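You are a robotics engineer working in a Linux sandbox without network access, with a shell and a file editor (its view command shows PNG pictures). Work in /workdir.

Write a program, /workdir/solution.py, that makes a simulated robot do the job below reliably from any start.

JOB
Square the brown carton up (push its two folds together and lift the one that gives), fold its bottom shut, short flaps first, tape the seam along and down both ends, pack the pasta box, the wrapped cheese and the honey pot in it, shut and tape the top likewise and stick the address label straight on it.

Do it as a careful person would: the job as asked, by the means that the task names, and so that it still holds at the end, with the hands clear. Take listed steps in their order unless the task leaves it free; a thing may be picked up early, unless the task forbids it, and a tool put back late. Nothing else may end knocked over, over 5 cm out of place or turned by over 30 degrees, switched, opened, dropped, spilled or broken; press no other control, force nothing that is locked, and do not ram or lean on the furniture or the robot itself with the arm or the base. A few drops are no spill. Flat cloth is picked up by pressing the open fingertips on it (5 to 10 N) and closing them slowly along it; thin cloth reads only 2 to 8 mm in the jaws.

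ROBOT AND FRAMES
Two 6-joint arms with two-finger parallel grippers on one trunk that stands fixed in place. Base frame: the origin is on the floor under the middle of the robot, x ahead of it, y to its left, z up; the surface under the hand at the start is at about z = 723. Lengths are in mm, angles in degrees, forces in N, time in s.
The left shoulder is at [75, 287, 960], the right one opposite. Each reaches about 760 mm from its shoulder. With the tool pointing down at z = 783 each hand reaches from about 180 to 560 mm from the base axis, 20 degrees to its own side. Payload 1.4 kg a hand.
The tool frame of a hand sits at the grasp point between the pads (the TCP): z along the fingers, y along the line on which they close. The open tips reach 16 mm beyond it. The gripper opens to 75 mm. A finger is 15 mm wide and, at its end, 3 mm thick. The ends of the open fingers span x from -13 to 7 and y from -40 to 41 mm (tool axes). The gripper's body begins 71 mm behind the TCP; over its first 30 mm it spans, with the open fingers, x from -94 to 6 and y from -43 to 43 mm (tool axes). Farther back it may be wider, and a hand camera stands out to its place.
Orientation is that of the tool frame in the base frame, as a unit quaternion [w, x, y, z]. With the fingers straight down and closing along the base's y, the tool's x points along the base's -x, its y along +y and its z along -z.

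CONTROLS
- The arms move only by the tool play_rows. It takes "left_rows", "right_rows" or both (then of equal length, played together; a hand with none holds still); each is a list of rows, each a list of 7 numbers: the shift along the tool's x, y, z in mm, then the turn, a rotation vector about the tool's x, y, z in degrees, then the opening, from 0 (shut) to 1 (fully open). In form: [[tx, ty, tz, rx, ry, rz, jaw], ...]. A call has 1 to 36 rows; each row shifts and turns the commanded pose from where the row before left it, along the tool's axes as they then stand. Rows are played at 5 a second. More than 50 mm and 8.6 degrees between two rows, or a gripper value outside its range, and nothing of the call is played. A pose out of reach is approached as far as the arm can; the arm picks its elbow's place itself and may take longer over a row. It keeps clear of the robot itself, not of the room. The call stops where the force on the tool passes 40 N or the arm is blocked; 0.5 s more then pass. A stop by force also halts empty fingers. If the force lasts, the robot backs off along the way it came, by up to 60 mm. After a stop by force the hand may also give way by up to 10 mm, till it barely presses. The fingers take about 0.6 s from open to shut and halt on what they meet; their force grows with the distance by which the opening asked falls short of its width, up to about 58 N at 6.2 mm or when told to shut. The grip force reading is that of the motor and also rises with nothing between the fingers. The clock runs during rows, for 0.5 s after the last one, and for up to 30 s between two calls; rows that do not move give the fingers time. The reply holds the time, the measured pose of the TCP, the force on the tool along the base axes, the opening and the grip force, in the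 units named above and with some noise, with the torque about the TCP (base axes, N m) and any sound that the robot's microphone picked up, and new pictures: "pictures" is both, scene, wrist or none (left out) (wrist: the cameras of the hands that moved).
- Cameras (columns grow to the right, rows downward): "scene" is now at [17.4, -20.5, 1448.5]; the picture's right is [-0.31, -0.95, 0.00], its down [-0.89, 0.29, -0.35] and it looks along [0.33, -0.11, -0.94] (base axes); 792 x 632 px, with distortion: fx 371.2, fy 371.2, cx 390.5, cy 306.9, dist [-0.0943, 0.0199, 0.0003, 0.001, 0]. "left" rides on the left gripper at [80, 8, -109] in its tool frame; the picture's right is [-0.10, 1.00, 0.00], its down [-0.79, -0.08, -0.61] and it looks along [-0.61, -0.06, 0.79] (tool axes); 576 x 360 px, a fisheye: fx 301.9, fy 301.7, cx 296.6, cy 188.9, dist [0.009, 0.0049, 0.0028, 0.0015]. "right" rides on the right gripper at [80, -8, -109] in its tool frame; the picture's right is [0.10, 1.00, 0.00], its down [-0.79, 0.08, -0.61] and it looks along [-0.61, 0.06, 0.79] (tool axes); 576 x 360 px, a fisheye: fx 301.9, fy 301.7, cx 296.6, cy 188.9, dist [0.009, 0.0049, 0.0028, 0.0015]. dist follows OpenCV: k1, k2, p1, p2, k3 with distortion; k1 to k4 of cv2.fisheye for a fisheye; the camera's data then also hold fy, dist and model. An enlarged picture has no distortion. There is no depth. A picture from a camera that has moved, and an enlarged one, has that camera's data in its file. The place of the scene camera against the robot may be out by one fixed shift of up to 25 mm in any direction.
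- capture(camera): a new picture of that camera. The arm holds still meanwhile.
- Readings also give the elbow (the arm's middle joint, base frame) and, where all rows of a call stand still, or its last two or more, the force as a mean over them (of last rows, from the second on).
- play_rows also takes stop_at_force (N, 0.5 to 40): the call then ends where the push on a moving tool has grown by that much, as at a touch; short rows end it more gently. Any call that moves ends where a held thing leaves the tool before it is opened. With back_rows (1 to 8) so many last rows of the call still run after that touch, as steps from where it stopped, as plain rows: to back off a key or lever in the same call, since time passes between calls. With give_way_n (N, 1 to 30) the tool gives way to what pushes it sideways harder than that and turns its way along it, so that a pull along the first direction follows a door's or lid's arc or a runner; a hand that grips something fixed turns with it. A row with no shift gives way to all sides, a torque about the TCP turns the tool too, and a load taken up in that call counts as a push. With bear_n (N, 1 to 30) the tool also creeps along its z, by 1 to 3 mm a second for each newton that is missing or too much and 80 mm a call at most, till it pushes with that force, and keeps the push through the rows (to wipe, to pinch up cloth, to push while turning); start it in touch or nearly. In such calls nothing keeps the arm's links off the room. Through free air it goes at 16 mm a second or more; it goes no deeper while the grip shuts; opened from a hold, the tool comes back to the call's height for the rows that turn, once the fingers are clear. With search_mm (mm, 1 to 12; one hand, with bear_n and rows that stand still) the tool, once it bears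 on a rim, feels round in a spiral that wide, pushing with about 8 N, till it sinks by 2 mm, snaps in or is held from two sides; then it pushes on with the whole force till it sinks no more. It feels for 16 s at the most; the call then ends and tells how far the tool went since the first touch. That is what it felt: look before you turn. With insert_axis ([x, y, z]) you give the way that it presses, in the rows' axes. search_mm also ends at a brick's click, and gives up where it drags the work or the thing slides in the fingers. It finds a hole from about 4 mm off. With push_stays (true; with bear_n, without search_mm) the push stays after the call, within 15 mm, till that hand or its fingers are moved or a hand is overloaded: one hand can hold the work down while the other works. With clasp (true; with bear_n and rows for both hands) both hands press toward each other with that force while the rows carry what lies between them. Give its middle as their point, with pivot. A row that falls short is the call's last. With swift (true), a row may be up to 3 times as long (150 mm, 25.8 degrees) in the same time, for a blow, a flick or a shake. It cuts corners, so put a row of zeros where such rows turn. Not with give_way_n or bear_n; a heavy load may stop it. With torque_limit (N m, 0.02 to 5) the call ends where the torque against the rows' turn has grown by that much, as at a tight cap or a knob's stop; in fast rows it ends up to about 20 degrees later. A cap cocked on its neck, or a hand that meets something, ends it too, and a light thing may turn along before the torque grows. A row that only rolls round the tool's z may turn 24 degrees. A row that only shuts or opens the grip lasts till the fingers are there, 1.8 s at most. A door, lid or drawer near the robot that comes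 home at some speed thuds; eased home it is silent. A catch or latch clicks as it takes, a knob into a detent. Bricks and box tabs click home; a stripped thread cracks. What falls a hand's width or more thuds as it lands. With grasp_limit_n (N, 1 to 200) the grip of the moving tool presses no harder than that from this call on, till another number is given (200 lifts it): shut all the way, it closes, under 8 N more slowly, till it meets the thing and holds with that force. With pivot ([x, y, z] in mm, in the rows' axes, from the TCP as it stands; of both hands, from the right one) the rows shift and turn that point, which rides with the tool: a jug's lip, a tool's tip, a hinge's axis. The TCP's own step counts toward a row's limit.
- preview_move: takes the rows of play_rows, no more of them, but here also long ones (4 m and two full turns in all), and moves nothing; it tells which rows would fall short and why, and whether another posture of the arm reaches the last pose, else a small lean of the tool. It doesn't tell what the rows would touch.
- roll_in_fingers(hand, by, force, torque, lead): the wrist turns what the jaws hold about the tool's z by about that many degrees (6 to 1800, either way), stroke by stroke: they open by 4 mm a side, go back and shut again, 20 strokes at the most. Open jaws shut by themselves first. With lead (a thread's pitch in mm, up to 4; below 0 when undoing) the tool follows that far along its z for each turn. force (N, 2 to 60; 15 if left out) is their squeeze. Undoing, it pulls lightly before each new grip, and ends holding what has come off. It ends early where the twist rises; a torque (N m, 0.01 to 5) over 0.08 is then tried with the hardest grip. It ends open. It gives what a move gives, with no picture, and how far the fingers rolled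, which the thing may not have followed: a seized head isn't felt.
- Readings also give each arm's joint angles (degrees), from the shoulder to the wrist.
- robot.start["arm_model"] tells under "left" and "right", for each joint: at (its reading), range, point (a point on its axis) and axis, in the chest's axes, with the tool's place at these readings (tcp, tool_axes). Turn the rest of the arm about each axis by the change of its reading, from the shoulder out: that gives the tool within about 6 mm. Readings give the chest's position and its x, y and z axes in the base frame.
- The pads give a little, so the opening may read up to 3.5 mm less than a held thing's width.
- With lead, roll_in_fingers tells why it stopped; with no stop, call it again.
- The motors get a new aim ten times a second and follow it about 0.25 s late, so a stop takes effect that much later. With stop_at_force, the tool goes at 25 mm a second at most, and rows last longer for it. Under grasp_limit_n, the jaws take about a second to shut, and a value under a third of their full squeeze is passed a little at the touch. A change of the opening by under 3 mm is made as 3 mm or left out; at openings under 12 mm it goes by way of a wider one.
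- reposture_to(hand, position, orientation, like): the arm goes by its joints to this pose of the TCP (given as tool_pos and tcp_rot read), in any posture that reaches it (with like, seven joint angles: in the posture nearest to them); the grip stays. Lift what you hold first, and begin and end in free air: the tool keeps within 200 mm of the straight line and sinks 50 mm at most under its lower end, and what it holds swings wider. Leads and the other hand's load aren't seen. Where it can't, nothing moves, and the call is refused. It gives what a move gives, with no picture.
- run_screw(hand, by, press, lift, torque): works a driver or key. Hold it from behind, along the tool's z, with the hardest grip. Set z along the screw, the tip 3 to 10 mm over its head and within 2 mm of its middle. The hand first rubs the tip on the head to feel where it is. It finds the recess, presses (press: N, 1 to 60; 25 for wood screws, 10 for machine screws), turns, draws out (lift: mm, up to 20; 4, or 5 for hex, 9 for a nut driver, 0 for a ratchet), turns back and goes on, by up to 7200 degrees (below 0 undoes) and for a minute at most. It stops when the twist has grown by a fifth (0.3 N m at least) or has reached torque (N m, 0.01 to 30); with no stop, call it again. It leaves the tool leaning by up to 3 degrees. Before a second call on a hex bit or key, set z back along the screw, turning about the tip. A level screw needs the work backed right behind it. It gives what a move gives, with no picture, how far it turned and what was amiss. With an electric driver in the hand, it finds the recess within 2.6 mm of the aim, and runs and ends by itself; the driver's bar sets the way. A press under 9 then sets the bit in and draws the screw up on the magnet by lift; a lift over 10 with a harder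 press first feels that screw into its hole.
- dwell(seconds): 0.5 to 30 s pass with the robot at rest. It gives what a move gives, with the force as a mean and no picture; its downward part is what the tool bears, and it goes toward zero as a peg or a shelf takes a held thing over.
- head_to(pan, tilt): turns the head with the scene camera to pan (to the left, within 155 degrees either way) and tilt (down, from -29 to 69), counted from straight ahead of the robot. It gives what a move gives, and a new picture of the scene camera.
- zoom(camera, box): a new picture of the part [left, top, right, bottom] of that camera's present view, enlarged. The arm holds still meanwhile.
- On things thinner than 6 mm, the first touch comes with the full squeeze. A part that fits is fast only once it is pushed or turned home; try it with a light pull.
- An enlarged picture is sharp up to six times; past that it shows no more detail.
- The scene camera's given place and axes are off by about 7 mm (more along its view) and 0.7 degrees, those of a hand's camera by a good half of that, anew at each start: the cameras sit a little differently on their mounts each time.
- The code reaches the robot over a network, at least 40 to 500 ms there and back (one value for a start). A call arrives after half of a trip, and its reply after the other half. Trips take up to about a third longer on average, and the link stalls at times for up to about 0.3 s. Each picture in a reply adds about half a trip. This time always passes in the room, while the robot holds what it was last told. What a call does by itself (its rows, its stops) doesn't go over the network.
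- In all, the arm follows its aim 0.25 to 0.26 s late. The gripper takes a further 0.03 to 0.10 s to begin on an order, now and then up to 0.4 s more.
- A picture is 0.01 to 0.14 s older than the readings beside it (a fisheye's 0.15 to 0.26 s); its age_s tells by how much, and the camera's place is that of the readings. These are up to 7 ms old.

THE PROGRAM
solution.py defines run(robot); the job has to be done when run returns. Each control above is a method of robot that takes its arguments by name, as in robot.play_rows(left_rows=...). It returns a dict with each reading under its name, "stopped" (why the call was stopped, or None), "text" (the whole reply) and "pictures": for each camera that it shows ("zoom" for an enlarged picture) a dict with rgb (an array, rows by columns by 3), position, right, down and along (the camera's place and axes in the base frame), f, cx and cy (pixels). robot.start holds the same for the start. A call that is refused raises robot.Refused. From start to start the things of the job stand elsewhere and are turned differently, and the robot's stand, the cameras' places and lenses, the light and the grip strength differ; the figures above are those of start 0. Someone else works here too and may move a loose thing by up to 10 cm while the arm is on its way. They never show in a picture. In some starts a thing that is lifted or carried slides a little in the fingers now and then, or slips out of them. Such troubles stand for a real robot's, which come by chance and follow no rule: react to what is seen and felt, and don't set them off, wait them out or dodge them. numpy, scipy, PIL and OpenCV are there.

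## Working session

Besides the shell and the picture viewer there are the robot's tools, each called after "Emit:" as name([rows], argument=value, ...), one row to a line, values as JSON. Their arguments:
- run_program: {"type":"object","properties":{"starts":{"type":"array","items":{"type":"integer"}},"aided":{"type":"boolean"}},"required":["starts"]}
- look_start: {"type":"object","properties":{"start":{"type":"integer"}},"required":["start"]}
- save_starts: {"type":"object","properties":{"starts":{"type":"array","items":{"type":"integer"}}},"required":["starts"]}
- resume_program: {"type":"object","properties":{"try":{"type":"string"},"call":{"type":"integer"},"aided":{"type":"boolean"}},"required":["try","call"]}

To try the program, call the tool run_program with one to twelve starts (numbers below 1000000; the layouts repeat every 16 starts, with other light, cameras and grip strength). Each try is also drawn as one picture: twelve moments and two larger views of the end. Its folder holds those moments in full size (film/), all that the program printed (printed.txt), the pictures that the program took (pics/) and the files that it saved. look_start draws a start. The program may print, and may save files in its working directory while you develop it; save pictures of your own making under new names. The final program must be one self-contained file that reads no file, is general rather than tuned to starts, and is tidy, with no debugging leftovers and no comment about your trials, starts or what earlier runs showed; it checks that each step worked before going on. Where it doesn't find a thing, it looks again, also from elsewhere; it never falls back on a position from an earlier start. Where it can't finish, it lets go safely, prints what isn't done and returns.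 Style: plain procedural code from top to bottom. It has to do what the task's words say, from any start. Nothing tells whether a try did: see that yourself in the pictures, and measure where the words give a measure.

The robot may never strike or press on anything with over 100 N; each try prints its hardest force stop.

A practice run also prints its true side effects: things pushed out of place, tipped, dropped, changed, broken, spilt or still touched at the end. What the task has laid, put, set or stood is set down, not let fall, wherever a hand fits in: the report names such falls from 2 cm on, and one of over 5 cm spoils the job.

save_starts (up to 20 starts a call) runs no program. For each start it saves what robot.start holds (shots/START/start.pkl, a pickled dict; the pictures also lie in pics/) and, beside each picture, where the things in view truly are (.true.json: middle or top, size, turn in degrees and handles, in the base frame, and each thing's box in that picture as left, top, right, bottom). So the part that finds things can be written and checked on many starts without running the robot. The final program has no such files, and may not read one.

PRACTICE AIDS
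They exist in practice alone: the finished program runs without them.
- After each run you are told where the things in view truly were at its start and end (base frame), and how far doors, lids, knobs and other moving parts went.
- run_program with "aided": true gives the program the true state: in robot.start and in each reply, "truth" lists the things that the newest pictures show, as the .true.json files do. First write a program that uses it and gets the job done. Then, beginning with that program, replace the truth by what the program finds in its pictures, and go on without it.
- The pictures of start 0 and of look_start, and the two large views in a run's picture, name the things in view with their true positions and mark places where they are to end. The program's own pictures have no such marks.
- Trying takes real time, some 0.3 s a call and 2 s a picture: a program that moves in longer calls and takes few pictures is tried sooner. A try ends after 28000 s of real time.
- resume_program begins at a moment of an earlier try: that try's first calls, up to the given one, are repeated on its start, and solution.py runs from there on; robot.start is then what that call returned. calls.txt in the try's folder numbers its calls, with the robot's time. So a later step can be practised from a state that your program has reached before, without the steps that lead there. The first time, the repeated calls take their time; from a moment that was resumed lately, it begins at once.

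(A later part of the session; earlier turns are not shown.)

View /workdir/runs/142_start500013/film.png

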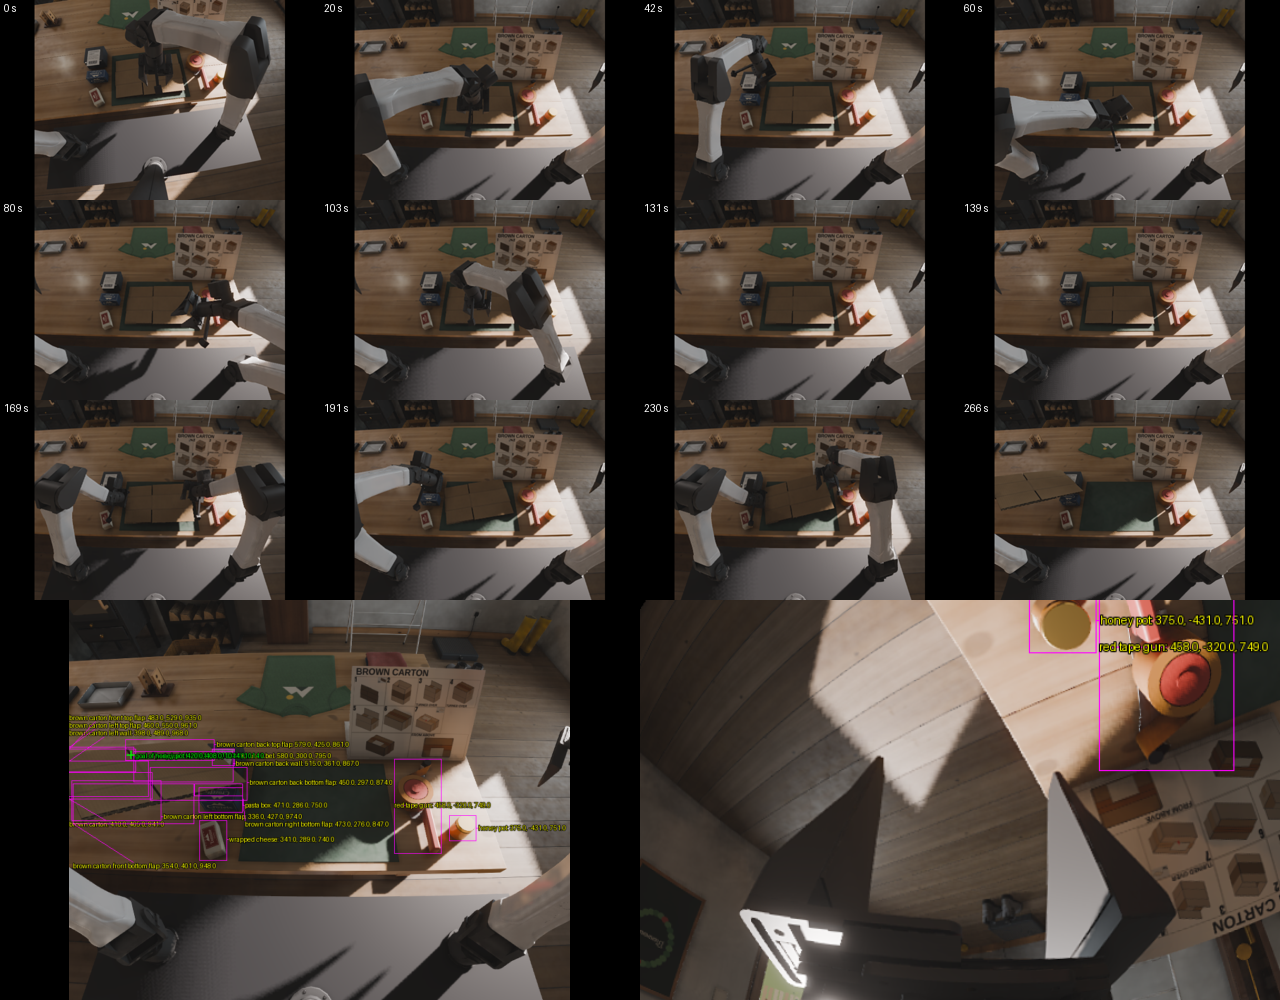

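View /workdir/runs/142_start500014/film.png

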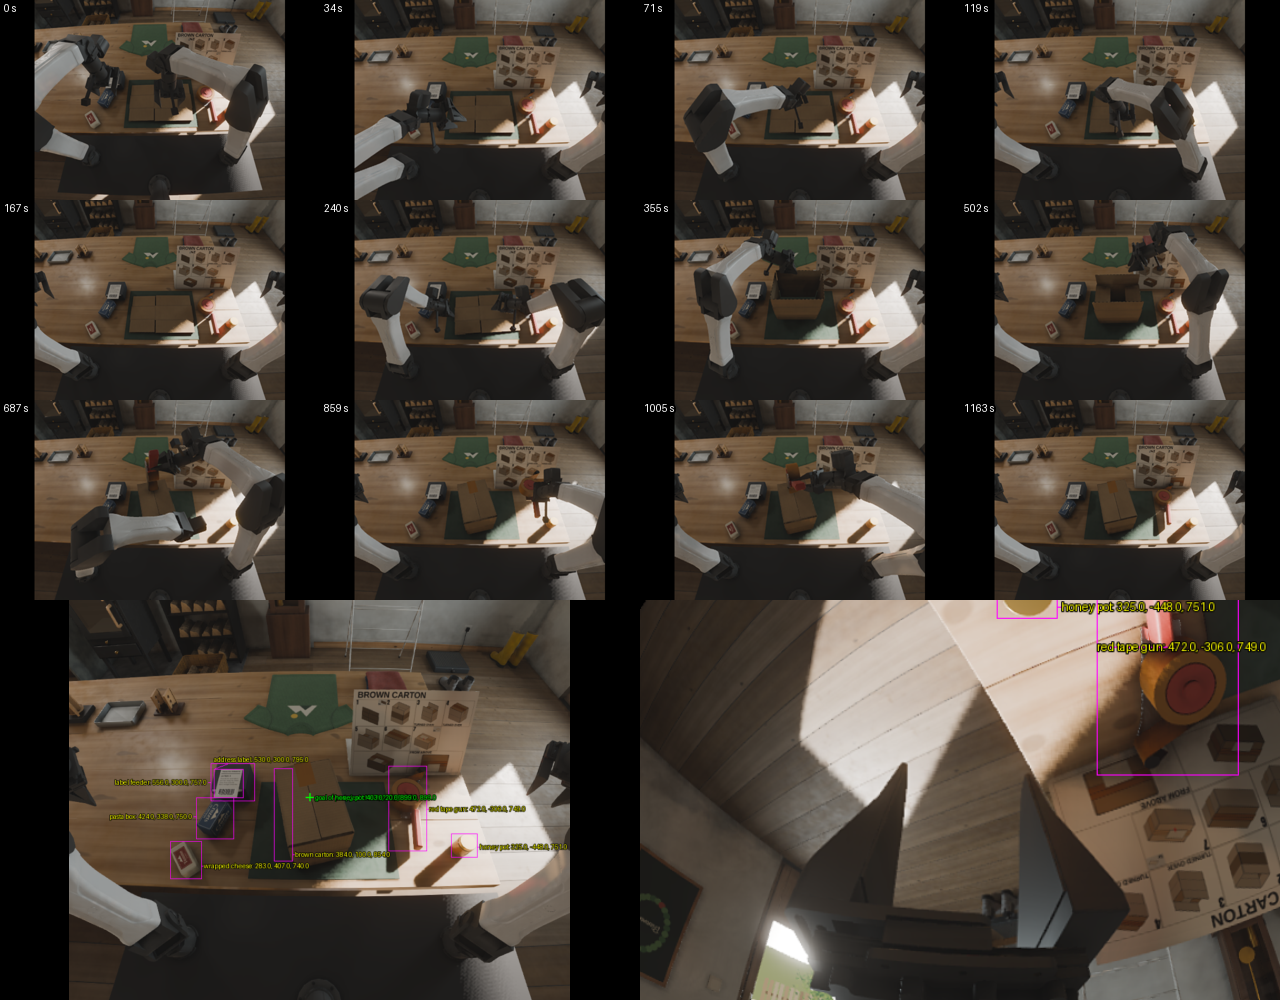

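View /workdir/runs/142_start500024/film.png

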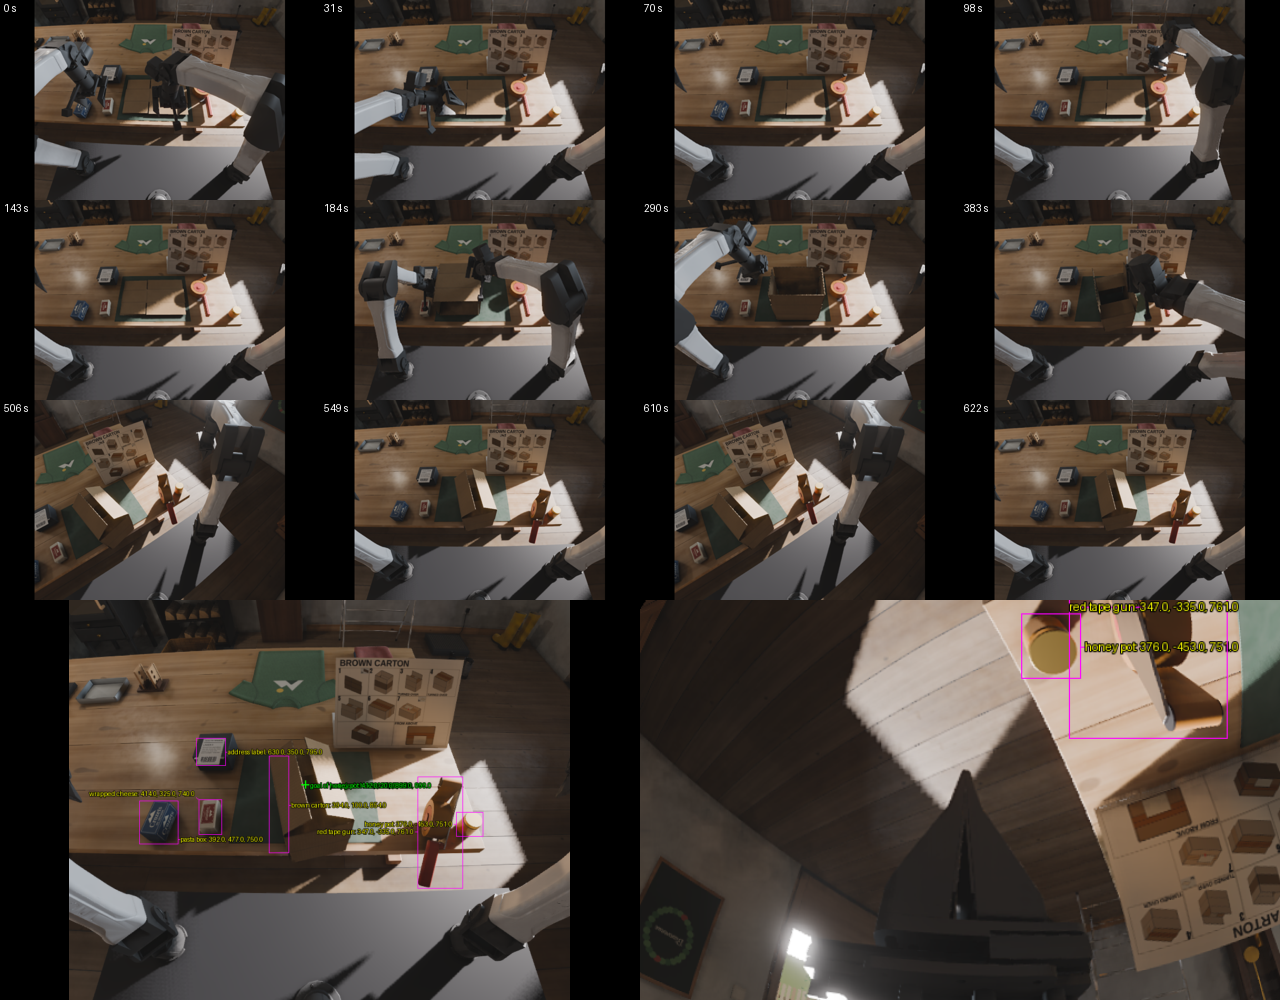

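```bash
cd /workdir; ls; wc -l src/*.py; cmp solution.py solution_141.py && echo same
```

```text
dev
pics
runs
shots
solution.py
solution_117.py
solution_118.py
solution_123.py
solution_133.py
solution_139.py
solution_141.py
src
src_101
src_102
src_109
src_111
src_113
src_117
src_118
src_123
src_133
src_138
src_139
src_141
start0
summ.py
   187 src/a_geometry.py
   352 src/b_motion.py
   328 src/c_seeing.py
   146 src/d_calibrate.py
   154 src/e_carton.py
   163 src/f_look.py
   234 src/g_square.py
   171 src/h_turn.py
    99 src/i_flaps.py
   309 src/j_tape.py
    70 src/k_flip.py
   329 src/l_pack.py
    39 src/m_top.py
   115 src/n_label.py
    74 src/y_run.py
  2770 total
same
```

```bash
cd /workdir; cat src/j_tape.py
```

```text
# ---------------------------------------------------------------- taping

GUN_BALLS = np.array([(x, 0, 29, 19) for x in (-48, -16, 16, 48)] + [(80, -5, 29, 25), (200, -18, 29, 32), (226, -26, 29, 28)]
                     + [(*ROLL + 30 * vec(cos(a), sin(a), 0), 31) for a in range(0, 360, 60)], float)
NEAR_END, WALL_REACH, PLATE_SLANT = -(LENGTH + BOARD) / 2, (LENGTH + BOARD) / 2 + ROLLER_RADIUS, 8
HUB = np.array([(ROLL[0], y, 57) for y in (4, 8, 12, 16)])


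def hold_gun(place, axes):
    """Notes the pose that the tape gun has in the right hand."""
    ARM["right"]["load"] = {"name": "tape gun", "weight": 4.5, "middle": place + axes @ vec(95, 12, 29),
                            "balls": carried(GUN_BALLS, place, axes), "pose": (place, axes), "least gap": 12}


def hub_tilt(least, most):
    """The gun's tilt about the line of the jaws, and how clearly it is seen.

    The hand's camera sees the rim of the roll's hub between the fingers: there red gives way to yellow, and soon after to a dark flank.
    """
    picture, (place, axes), (origin, own) = hand_picture("right"), pose_of("right"), WORLD["grasp"]["pose"]
    tilts = np.arange(least - 5, most + 7.5, 0.25)
    points = np.array([place + (origin + HUB @ own.T) @ (axes @ turn(Y * tilt)).T for tilt in tilts])
    red, light = (np.convolve(mean_seen(pixel_values(picture, (picture["light"] @ colour)[None], 0, points), 0), np.hanning(9) / 4, "same")
                  for colour in (vec(1, -2, 1), np.ones(3) / 3))
    rim = (np.roll(red, 6) - np.roll(red, -6) + 0.3 * np.minimum(np.roll(light, 6) - np.roll(light, -16), 0.6))[20:-30]
    #D save('inhand', picture, points[20 + rim.argmax()]); print('  inhand', tilts[20 + rim.argmax()] + 0.01, '%.2f' % rim.max(), read_gap('right'), true_grasp())
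    return tilts[20 + rim.argmax()], rim.max()


def check_gun():
    """Allows for how the gun has slid in the fingers: it turns nose down at first, and then sinks toward their tips.

    Once the handle has partly left the pads, the jaws close a little more.
    """
    if has_lost_load("right"):
        raise Slip("the tape gun has slipped out of the fingers")
    grasp = WORLD["grasp"]
    narrower = read_gap("right") < grasp["gap"] - 0.25
    tilt, clear = hub_tilt(grasp["tilt"] - 4, grasp["tilt"] + (36 if narrower else 12))
    slide = np.interp(tilt - grasp["tilt"], (-5, 0, 8, 36), (-6, 0, 10, 36)) if clear > 0.18 else 0
    origin, own = (turn(Y * min(slide, 10)) @ part for part in grasp["pose"])
    hold_gun(origin - own[:, 2] * 89 * sin(max(slide - 10, 0)), own)
    if slide > 10 or narrower and (clear <= 0.18 or abs(slide) > 3):
        raise Trouble("the tape gun has slid too far in the fingers")


def handle_way(gun):
    """The grasp at the front of the handle; close to the robot the hand stands more upright."""
    return choose([way(gun["place"] + gun["axes"] @ vec(along, 0, 26), pointing("right", pitch, yaw=gun["yaw"]), 55, TCP)
                   for along, pitch in ((40, 30), (42, 26), (44, 22), (45, 18))], lambda grasp: ease("right", [grasp]), 0.5)[0]


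def take_gun():
    for _ in range(4):
        gun = find_thing("tape gun")
        travel("right", shifted(handle_way(gun), 65 * Z), rest=1.2)
        gun = confirmed("right", "tape gun")
        if not gun:
            continue
        grasp = handle_way(gun)
        move({"right": [shifted(grasp, 40 * Z), grasp]}, mm=12, rest=0.6)
        settle("right", within=1.5)
        move({"right": [aim("right", jaw=0)]}, grasp_limit_n=200, rest=0.8)
        if abs(read_gap("right") - 22) < 5:
            place, axes = pose_of("right")
            hold_gun(axes.T @ (gun["place"] - place), axes.T @ gun["axes"])
            found = WORLD["things"].pop("tape gun")
            if norm(found["place"] - WORLD["homes"].setdefault("tape gun", found)["place"]) > 28 and "tape gun" not in WORLD["fallen"]:
                WORLD["homes"]["tape gun"] = found
            WORLD["grasp"] = {"pose": ARM["right"]["load"]["pose"], "gap": read_gap("right")}
            WORLD["grasp"]["tilt"] = hub_tilt(0, 17)[0]
            move({"right": [aim("right", 10 * Z), above(aim("right"), 130)]}, mm=10, rest=1.2)
            return check_gun()
        move({"right": [aim("right", jaw=60)]}, rest=0.6)
        move({"right": [aim("right", 90 * Z)]})
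    raise Trouble("the tape gun is not caught")


def on_top(carton, along, aside=0, up=0):
    return carton["middle"] + carton["axes"] @ vec(along, aside, HEIGHT / 2 + BOARD / 2 + up)


def roller_way(carton, along, up, lean, ahead=0, down=0):
    """The gun with its roller in the plane of the seam, leaning from upright, and pressing ahead and down."""
    seam, across, _ = carton["axes"].T
    gun = np.column_stack([seam * sin(lean) - Z * cos(lean), seam * cos(lean) + Z * sin(lean), -across])
    origin, own = ARM["right"]["load"]["pose"]
    return way(on_top(carton, along, WORLD["steer"], up), gun @ own.T, 0, origin + own @ ROLLER, seam * ahead - Z * down)


def least_lean(carton, along, up, ahead=0, down=0):
    """How nearly upright the arm can hold the gun there."""
    return choose(range(18, 49, 2), lambda lean: ease("right", [roller_way(carton, along, up, lean, ahead, down)]), 1)[0]


def roller_at(carton):
    """Where the roller is: along the seam, beside it and above the top."""
    return (where("right", aim("right")["at"]) - on_top(carton, 0)) @ carton["axes"]


def roll_to(carton, along, lean, **others):
    """Rolls the gun along the top, and steers against what it has strayed from the seam."""
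    move({"right": [roller_way(carton, along, ROLLER_RADIUS, lean, 0, 8)], **others}, mm=5, deg=3)
    WORLD["steer"] = np.clip(WORLD["steer"] - 0.6 * roller_at(carton)[1], -20, 20)
    #D roller('roll', along, lean)


def heard(sound):
    return sum(sound in one for one in LINK["heard"])


def hold_flaps(carton):
    """Presses both long flaps down with the open left fingers, near the carton's near end."""
    def ways(along, pitch):
        return [way(on_top(carton, along, 0, up), pointing("left", pitch, roll, 0, yaw_of(carton)), jaw, vec(7, 0, 16), -newtons * Z)
                for up, roll, jaw, newtons in ((75, 16, JAW_SPAN, 0), (22, 3, JAW_SPAN, 6), (6, 0, 44, 8), (0, 0, 44, 18))]

    path = ways(*choose([(along, pitch) for along in (-95, -80, -65) for pitch in (30, 22, 38)], lambda c: ease("left", ways(*c)), 4)[0])
    travel("left", path[0])
    settle("left", within=2)
    move({"left": path[1:]}, mm=7, rest=0.4)
    #D tell('hold', off('left'), force('left'), read_gap('left'))


def start_tape(carton):
    """Presses the tape's end low on the far wall, with the gun as upright as the arm reaches, and rolls up to the edge."""
    def upright(out, up, newtons=0):
        return roller_way(carton, WALL_REACH + out, up, least_lean(carton, WALL_REACH + out, up, -newtons), -newtons)

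    WORLD["steer"], hold = 0, aim("left")
    travel("right", roller_way(carton, 70, 75, 40), rest=0)
    move({"right": [upright(14, 30)]}, mm=14, deg=4, rest=0.6)
    for newtons, WORLD["steer"] in ((11, 0), (14, 0), (13, 8), (13, -8)):
        check_gun()
        before = heard("rip")
        deepest = min(42, ROLLER_RADIUS / np.tan(np.radians(least_lean(carton, WALL_REACH, -30, -newtons) - PLATE_SLANT)))
        move({"right": [upright(14, 0), upright(12, -deepest)]}, mm=8, deg=3, rest=0.6)
        settle("right", within=2)
        braced = {**hold, "push": hold["push"] + 0.7 * newtons * carton["axes"][:, 0]}
        for up, part in zip(np.linspace(-deepest, -4, 5), (1, 1, 1, 0.85, 0.7)):
            move({"left": [braced], "right": [upright(0, up, part * newtons)]}, mm=4, deg=3, rest=0.2)
            #D roller('wall', newtons, up, least_lean(carton, WALL_REACH, up, -newtons))
            if roller_at(carton)[2] > -8:
                break
        if heard("rip") > before:
            return
        move({"left": [hold] * 2, "right": [upright(10, -4), upright(14, 30)]}, mm=6)
    raise Trouble("the tape does not take on the carton's end")


def climb_edge(carton):
    """Rolls up over the far edge and bears down beyond it; a roller that is still behind the edge goes over it higher."""
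    lean, hold = least_lean(carton, WALL_REACH, 12), aim("left")
    for along, up in ((108, 14), (105, 20), (102, 26), (100, 32)):
        move({"left": [hold] * 2, "right": [roller_way(carton, WALL_REACH - 4, up - 4, lean, -5), roller_way(carton, along, up, lean)]},
             mm=4, deg=3, rest=0.4)
        #D roller('edge', up)
        if roller_at(carton)[0] < 113:
            move({"left": [{**hold, "push": hold["push"] * Z}], "right": [roller_way(carton, 100, ROLLER_RADIUS, lean, 0, 8)]}, mm=4)
            roll_to(carton, 78, least_lean(carton, 78, ROLLER_RADIUS, 0, 8))
            if roller_at(carton)[0] < 110:
                return
    raise Trouble("the roller does not get over the carton's edge")


def push_under_roller(carton):
    """The left fingertips push the carton ahead under the roller, to where the gun can get down its near end.

    If that end catches on the mat's edge, they lift it a little.
    """
    seam, across, _ = carton["axes"].T
    depth = min(75, on_top(carton, 0)[2] - MAT_Z - 55)
    start = way(on_top(carton, -LENGTH / 2 - BOARD / 2, 0, -depth), pointing("left", 30, 0, -90, yaw_of(carton)), 0)
    travel("left", shifted(start, -16 * seam))
    roll_to(carton, 30, least_lean(carton, 30, ROLLER_RADIUS, 0, 8))
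    settle("left", within=2)
    move({"left": [start, shifted(start, 20 * seam, push=7 * seam)]}, mm=5, rest=0.4)
    #D print('  first push', off('left'), force('left'), seam @ lag('left'))
    if seam @ lag("left") < -12:
        move({"left": [aim("left", 18 * Z)]}, mm=4, rest=0.4)
    ahead = choose([moved(carton, carton["middle"] + seam * (x - carton["middle"][0]) / seam[0], np.eye(3)) for x in (515, 525)],
                   lambda there: ease("right", [roller_way(there, -WALL_REACH, -56, 57, 12)]), 0)[0]
    pushing = aim("left", ahead["middle"] - carton["middle"] - 20 * seam, push=8 * seam + Z)
    roll_to(ahead, 0, least_lean(ahead, 0, ROLLER_RADIUS, 0, 8), left=[pushing])
    WORLD["carton"] = moved(carton, ahead["middle"] + seam * (seam @ lag("left")), np.eye(3))
    #D print('  pushed', off('left'), force('left'))
    move({"left": [aim("left", -20 * seam, push=0 * Z), aim("left", 60 * Z + 130 * across - 40 * seam, push=0 * Z)]}, mm=15)
    park("left")
    return track_carton(WORLD["carton"])


def hold_top(carton):
    """Holds the carton down with the left fingers, behind the roller and in line with its push."""
    def pressing(along, pitch, spin):
        return way(on_top(carton, along, 6), pointing("left", pitch, 35, spin, yaw_of(carton)), 0, TIP, -12 * Z)

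    room = room_for("left", 0)
    choice = choose([(along, pitch, spin) for along in (10, 25, 40) for pitch in (25, 15, 35) for spin in (-45, -70)],
                    lambda c: room(joints_at("left", shifted(pressing(*c), 35 * Z))), 25)[0]
    hold = pressing(*choice)
    travel("left", shifted(hold, 40 * Z, push=0 * Z))
    settle("left", within=2)
    move({"left": [shifted(hold, 3 * Z, push=0 * Z), hold]}, mm=6)
    #D print('  hold top', choice, off('left'), force('left'))


def roll_on(carton, along, goal, step):
    """Rolls on, step by step, till the roller has truly come to the goal; gives where it was sent for that."""
    while roller_at(carton)[0] > goal and along > goal - 30:
        along -= step
        roll_to(carton, along, 55)
    return along


def end_tape(carton, along):
    """Rolls off the near edge and down the wall, and tilts the gun till it cuts."""
    for along in np.arange(roll_on(carton, along, -105, 6) - 7, -165, -5):
        move({"right": [roller_way(carton, along, ROLLER_RADIUS, 55, 0, 4)]}, mm=3, rest=0.2)
        #D roller('corner', along)
        if roller_at(carton)[2] < -6:
            break
    move({"right": [roller_way(carton, -WALL_REACH - 4, -18, 57)]}, mm=4)
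    cuts, hold = heard("snap"), aim("left")
    braced = {**hold, "push": hold["push"] - 9 * carton["axes"][:, 0]}
    for up, lean in ((-20, 57), (-32, 57), (-44, 57), (-56, 57), (-58, 44), (-58, 38), (-58, 32), (-58, 26)):
        move({"left": [braced], "right": [roller_way(carton, -WALL_REACH, up, lean, 12 if lean > 50 else 10)]}, mm=4, deg=2, rest=0.4)
        #D roller('wall', up, lean)
        if heard("snap") > cuts:
            break
    move({"left": [hold] * 2, "right": [roller_way(carton, -WALL_REACH - 16, up, 42) for up in (-50, 0)]}, mm=10, deg=4)
    move({"right": [roller_way(carton, -WALL_REACH - 10, 45, 40)]}, mm=15)
    move({"left": [aim("left", 45 * Z, push=0 * Z)]}, mm=12)


def finish_strip(carton, start):
    """Rolls on from a place on the seam to low on the near end."""
    for along in np.arange(-60, start - 10, 35)[::-1]:
        roll_to(carton, along, np.interp(along, (-60, -25), (52, 44)))
    along, WORLD["laid"] = roll_on(carton, -60, -85, 14), -70
    hold_top(carton)
    check_gun()
    end_tape(track_carton(carton), along)
    WORLD["laid"] = -LENGTH / 2


def lay_strip():
    """Lays one strip from low on the far end over the seam to low on the near end."""
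    WORLD["laid"] = np.inf
    hold_flaps(look_at_carton(flaps=(2, 2, 8, 8)))
    carton = track_carton({**WORLD["carton"], "upper": SHUT})
    start_tape(carton)
    climb_edge(carton)
    roll_to(carton, 55, least_lean(carton, 55, ROLLER_RADIUS, 0, 8))
    WORLD["laid"] = 45
    move({"left": [aim("left", 16 * Z, push=0 * Z), aim("left", 22 * Z - 45 * carton["axes"][:, 0], push=0 * Z)]}, mm=12)
    finish_strip(push_under_roller(carton), 0)


def patch_strip(start):
    """Lays a second strip from a place on the seam on."""
    carton, WORLD["steer"] = look_at_carton(flaps=0), 0
    too_near = carton["middle"][0] < 490
    start = max(start, 70) if too_near else start
    travel("right", roller_way(carton, start, 60, 46))
    check_gun()
    move({"right": [roller_way(carton, start, ROLLER_RADIUS + 10, 46)]}, mm=10, rest=0.4)
    settle("right", within=2)
    move({"right": [roller_way(carton, start, ROLLER_RADIUS, 46, 0, 13)]}, mm=4, rest=0.6)
    if too_near:
        roll_to(carton, 45, 36)
        carton, start = push_under_roller(carton), 0
    finish_strip(carton, start)


def first_bare_spot(carton):
    """How far along the seam the tape is first missing, on the top or down the near end; nothing if it is whole.

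    The tape is redder than the card or, where it mirrors the mat, lighter.
    """
    picture = scene_picture(on_top(carton, 0, 0, -20), 190)

    def contrast(along, up):
        rows = [[np.array([on_top(carton, along, s * aside, up) for aside in row]) for row in ((7, 12, 17), (35, 45, 55))] for s in (-1, 1)]
        return max(min(colour_contrast(picture, vec(*colour), *row) for row in rows) for colour in ((1, 0, -1), (1, 0, 0)))

    spots = [(along, 0) for along in range(110, -111, -10)] + [(NEAR_END, -depth) for depth in range(10, 36, 5)]
    #D save('tape', picture); print('  tape', *['%.0f' % (100 * contrast(*spot)) for spot in spots[:23:2] + [(-124, -depth) for depth in range(10, 100, 8)]])
    return next((along for along, up in spots if contrast(along, up) < 0.04), None)


def tape_seam():
    """Tapes the folded flaps down, and mends the strip till it is whole. The job can go on without the piece down the near end."""
    mended = []
    for _ in range(5):
        bare = first_bare_spot(WORLD["carton"]) if is_shut(WORLD["carton"]) else LENGTH
        if bare is None and "tape gun" not in WORLD["fallen"]:
            return
        if [bare] * 2 == mended[-2:] == [NEAR_END] * 2:
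            return WORLD["undone"].append("taping down the near end of its " + ("top" if WORLD["placed"] else "bottom"))
        take_gun()
        if bare is not None and bare > 70:
            lay_strip()
        elif bare is not None:
            patch_strip(max(bare + 40, -40))
        park("left")
        put_back("right")
        look_at_top()
        mended.append(bare)
    raise Trouble("the tape has not taken all along")
```

```bash
cd /workdir; cat src/g_square.py
```

```text
# ---------------------------------------------------------------- squaring the carton up

ANCHOR, HOOK = vec(7, 3, 16), vec(7, -JAW_SPAN / 2, 16)
# A stance is a hand's pitch, roll and spin; an offset is a place along the folds.
STANCES = {"left": [vec(pitch, roll, spin) for spin in (0, -25, 25) for roll in (25, 15) for pitch in (10, 0, 20, 30)],
           "right": [vec(pitch, 15, 0) for pitch in (10, 0, 20, 30)]}
OFFSETS = (-10, -25, 10, -40, 25, 40)
CARRYING = {"yaw": -10, "left": vec(15, 22, 0), "right": vec(15, 15, 0)}


def hold_at(base, yaw, **more):
    """How the lying carton is held: the middle of the wall that it lies on, its heading, the hands' stances,
    and how far the right finger is above its usual height and down the wall from the fold."""
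    return {**CARRYING, "base": base, "yaw": yaw, "up": 0, "deep": 0, **more}


def lying_tube(hold, angle):
    """The carton on its side, opened by an angle."""
    axes = turn(Z * hold["yaw"]) @ ON_SIDE
    return carton_at(hold["base"] - axes[:, 0] * WIDTH / 2 * cos(angle), axes, shear=angle - 90)


def base_of(tube):
    return vec(*wall(tube, RIGHT)[0][:2], MAT_Z)


def anchor_way(hold, squeeze=0, out=0, up=0):
    """The shut left fingers at the carton's left fold, planted on the mat unless they are up."""
    left = turn(Z * hold["yaw"]) @ Y
    push = -squeeze * left if up else -0.72 * squeeze * left - (5 + 0.3 * squeeze) * Z
    return way(hold["base"] + left * (126 + out) + Z * up, pointing("left", *hold["left"], hold["yaw"]), 0, ANCHOR, push)


def hook_way(hold, angle, squeeze=0, out=0, up=0):
    """The open right fingers astride the right fold, squeezing it toward the left one."""
    left = turn(Z * hold["yaw"]) @ Y
    tip = hold["base"] - 122 * left + 3.4 * Z + (160 - hold["deep"]) * (Z * sin(angle) - left * cos(angle))
    return way(tip - left * out + Z * (up + hold["up"]), pointing("right", *hold["right"], hold["yaw"]), JAW_SPAN, HOOK,
               squeeze * unit(hold["base"] + 122 * left - tip))


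def flat_hold(flat, offset, **stances):
    return hold_at(flat["place"] + flat["axes"] @ vec(offset, 80, 0), flat["yaw"], **stances)


def raised(hold, angle):
    """The right hand pitches ahead as it goes up."""
    return {**hold, "right": hold["right"] + X * angle / 10}


def fold_stance(hand, flat, offset):
    """The best stance for a hand at its fold of the flat carton, and how well that suits it."""
    def ways(hold):
        if hand == "left":
            return [anchor_way(hold, 20, out=4), anchor_way(hold, up=45)]
        return [hook_way(hold, 2, 20, out=8, up=-4), hook_way(hold, 27), hook_way(raised(hold, 80), 80)]
    return choose(STANCES[hand], lambda stance: ease(hand, ways(flat_hold(flat, offset, **{hand: stance})), surroundings()))


def shove_flat(flat, hand):
    """Pushes the flat carton by a flap's edge, away from what stands too close on a hand's side."""
    offset, _ = choose((-70, 70, -90, 90, -115, 115), lambda offset: fold_stance(hand, flat, offset)[1])
    hold = flat_hold(flat, offset, **{hand: fold_stance(hand, flat, offset)[0]})
    start = anchor_way(hold, out=3, up=3) if hand == "left" else hook_way(hold, 2, out=5, up=-5)
    inward = -SIDE[hand] * Y
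    travel(hand, shifted(start, 60 * Z))
    move({hand: [shifted(start, 8 * Z)]}, mm=12)
    settle(hand)
    move({hand: [start, shifted(start, 50 * inward), shifted(start, 44 * inward + 10 * Z), shifted(start, 44 * inward + 90 * Z)]}, mm=9)
    park(hand)


def fold_hold(flat, first=0):
    """A hold at the folds that suits both hands, and the hand that has too little room there, if any."""
    offset, _ = choose(np.roll(OFFSETS, -first), lambda offset: min(fold_stance(hand, flat, offset)[1] for hand in SIDE), 6)
    plans = {hand: fold_stance(hand, flat, offset) for hand in SIDE}
    tight = min(SIDE, key=lambda hand: plans[hand][1])
    #D print('  folds', offset, {h: (p[0], round(p[1])) for h, p in plans.items()})
    return flat_hold(flat, offset, left=plans["left"][0], right=plans["right"][0]), tight if plans[tight][1] < 3 else None


def reach_folds(first):
    """Brings the fingers over the two folds of the flat carton."""
    for _ in range(6):
        flat = WORLD["flat"] = look_at_flat(WORLD["flat"])
        hold, tight = fold_hold(flat, first)
        if tight:
            park()
            shove_flat(flat, tight)
            continue
        travel("left", anchor_way(hold, out=3, up=45), rest=0)
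        travel("right", hook_way(hold, 2, out=8, up=40))
        if norm(look_at_flat(flat)["place"] - flat["place"]) < 5:
            return hold
    raise Trouble("the fingers find no room at the carton's folds")


def squeeze_folds(hold, angle, newtons, mm=8):
    """Pushes the folds together with the right one lifted to an angle; gives the span between the fingers."""
    move({"left": [anchor_way(hold, newtons)], "right": [hook_way(hold, angle, newtons)]}, mm=mm, rest=0.4)
    #D tell('sq', hold['up'], angle, newtons, off('left'), off('right'), norm(where("left", ANCHOR) - where("right", HOOK)), force('right'))
    return norm(where("left", ANCHOR) - where("right", HOOK))


def crack_open(hold):
    """Pushes the folds together and lifts the right one; tells whether the carton "opens", "holds" or the finger "slips"."""
    move({"left": [anchor_way(hold, out=3, up=7)]}, mm=10, rest=0.6)
    settle("left")
    move({"left": [anchor_way(hold, out=2)] * 2, "right": [hook_way(hold, 2, out=8, up=up) for up in (10, 0)]}, mm=12, rest=0.6)
    settle("right", within=0.8)
    span, outcome = squeeze_folds(hold, 2, 7, 5), "slips"
    if span > 389 and span - squeeze_folds(hold, 2, 29) < 22:
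        squeeze_folds(hold, 10, 29, 5)
        closer = span - squeeze_folds(hold, 27, 12)
        if 6 < closer < 28:
            return "opens"
        outcome = "holds" if -5 < closer <= 6 else "slips"
        squeeze_folds(hold, 8, 5)
    move({"left": [anchor_way(hold, out=3, up=up) for up in (3, 45)], "right": [hook_way(hold, 2, out=8, up=up) for up in (15, 50)]}, mm=12)
    return outcome


def raise_fold(hold, angle):
    """Lifts the right fold on from an angle till the carton is nearly square; gives the hold."""
    steps = [(now, np.interp(now, (27, 80), (12, 9))) for now in np.linspace(angle, 80, 7)]
    WORLD["carton"] = lying_tube(hold, 60)
    move({"left": [anchor_way(hold, newtons) for _, newtons in steps],
          "right": [hook_way(raised(hold, now), now, newtons) for now, newtons in steps]}, mm=10, rest=0.4)
    #D tell('open', off('left'), off('right'), force('right'))
    return raised(hold, 80)


def open_flat():
    """Opens the flat carton between the hands; gives their hold.

    It opens best when pushed at its upper layer, so the right finger goes as high as it can without slipping over.
    """
    WORLD["carton"], up = None, -1.0
    for attempt in range(12):
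        hold = {**reach_folds(attempt // 3), "up": up}
        outcome = crack_open(hold)
        if outcome == "opens":
            return raise_fold(hold, 32)
        up = wrapped(up + (1.1 if outcome == "holds" else -1.5) + 2, 9) - 2
    raise Trouble("the carton does not open")


def tube_station():
    """Where the carton has room to be leant over and stood up."""
    def room(hold):
        creases = list(itertools.product(range(4), (-1, 1)))
        points = np.vstack([carton_edges(lying_tube(hold, angle), creases)[0] for angle in (80, 136)])
        return gap_to_solids(np.column_stack([points, np.zeros(len(points))]), surroundings())
    return choose([hold_at(vec(x, y, MAT_Z), CARRYING["yaw"]) for y in range(0, -101, -10) for x in (465, 450)], room, 12)[0]


def carry_tube(hold):
    """Slides the carton, squeezed between the hands, to its station, sideways first; gives the hold as the fingers find it there."""
    station = {**tube_station(), "up": hold["up"], "deep": hold["deep"]}
    steps = [{key: hold[key] + (station[key] - hold[key]) * t for key in hold} for t in np.linspace(0, 1, 5)]
    for step, t in zip(steps, (0, 0.4, 0.8, 1, 1)):
        step["base"][1] = hold["base"][1] + (station["base"][1] - hold["base"][1]) * t
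    move({"left": [anchor_way(step, 9, up=10) for step in steps],
          "right": [hook_way(step, 80, 9) for step in steps]}, mm=9, deg=3, rest=0.6)
    anchor, hook = where("left", ANCHOR), where("right", HOOK)
    yaw = heading(anchor - hook) - 90
    #D tell('carried', station['base'], off('left'), off('right'), force('right'), yaw, norm((anchor - hook)[:2]))
    return {**station, "yaw": yaw, "base": vec(*anchor[:2], MAT_Z) - turn(Z * yaw) @ Y * 124}


def lean_tube(hold, angle):
    """Leans the carton's walls past upright for a while, so that they spring back to square."""
    left = turn(Z * hold["yaw"]) @ Y

    def pressed(now):
        return {**hook_way(hold, now), "push": 12 * (left * cos(now) - Z * sin(now)) + 5 * (left * sin(now) + Z * cos(now))}

    move({"left": [anchor_way(hold, out=12, up=14)], "right": [pressed(82)]}, mm=8)
    move({"left": [aim("left", -110 * aim("left")["axes"][:, 2])]})
    WORLD["carton"] = lying_tube(hold, 85)
    park("left")
    #D tell('alone', off('right'), force('right'))
    move({"right": [pressed(now) for now in np.linspace(82, angle, 7)]}, mm=10)
    wait(14)
    #D tell('leant', angle, off('right'), force('right'))
    move({"right": [hook_way(hold, now, up=5) for now in np.linspace(angle, 85, 7)]}, mm=12)
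    move({"right": [aim("right", 60 * Z)]})
    return look_at_carton(lying_tube(hold, 90), shear=8, flaps=3, or_else=[lying_tube(hold, now) for now in (50, 62, 74)])


def take_tube(tube):
    """Takes the open carton between the hands again."""
    hold, angle = hold_at(base_of(tube), yaw_of(tube), deep=15), 90 + tube["shear"]
    travel("left", anchor_way(hold, out=14, up=45), rest=0)
    travel("right", hook_way(hold, angle, out=14, up=50))
    move({"left": [anchor_way(hold, out=14, up=10), anchor_way(hold, 9, up=10)],
          "right": [hook_way(hold, angle, out=14, up=3), hook_way(hold, min(angle, 80), 9)]}, mm=9)
    return hold


def reopen(angle):
    """Opens the carton again when it has sunk back to an angle; gives the hold."""
    hold = {**fold_hold(WORLD["flat"])[0], "up": -9}
    travel("left", anchor_way(hold, out=12, up=45), rest=0)
    travel("right", hook_way(hold, angle, out=14, up=60))
    move({"left": [anchor_way(hold, out=12, up=5), anchor_way(hold, out=6)],
          "right": [hook_way(hold, angle, out=14, up=up) for up in (10, 0)]}, mm=9)
    if squeeze_folds(hold, angle, 12) < norm(anchor_way(hold)["place"] - hook_way(hold, angle)["place"]) - 24:
        raise Trouble("a finger has slipped over its fold")
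    return raise_fold({**hold, "up": -5}, angle + 4)


def take_and_open():
    """Takes the carton between the hands and opens it, however flat it lies; gives the hold."""
    tube = WORLD["carton"]
    if tube and tube["shear"] > -25:
        return take_tube(tube)
    if tube:
        axes = turn(Z * yaw_of(tube))
        WORLD["flat"] = {"place": base_of(tube) - 80 * axes[:, 1], "axes": axes, "yaw": yaw_of(tube)}
    return reopen(90 + tube["shear"]) if tube and tube["shear"] > -83 else open_flat()


def square_up():
    angle = 132
    for _ in range(4):
        shear = lean_tube(carry_tube(take_and_open()), angle)["shear"]
        if shear > -4:
            return
        angle = min(angle - 1.2 * shear, 152)
    if shear < -8:
        raise Trouble("the carton does not stay square")
```

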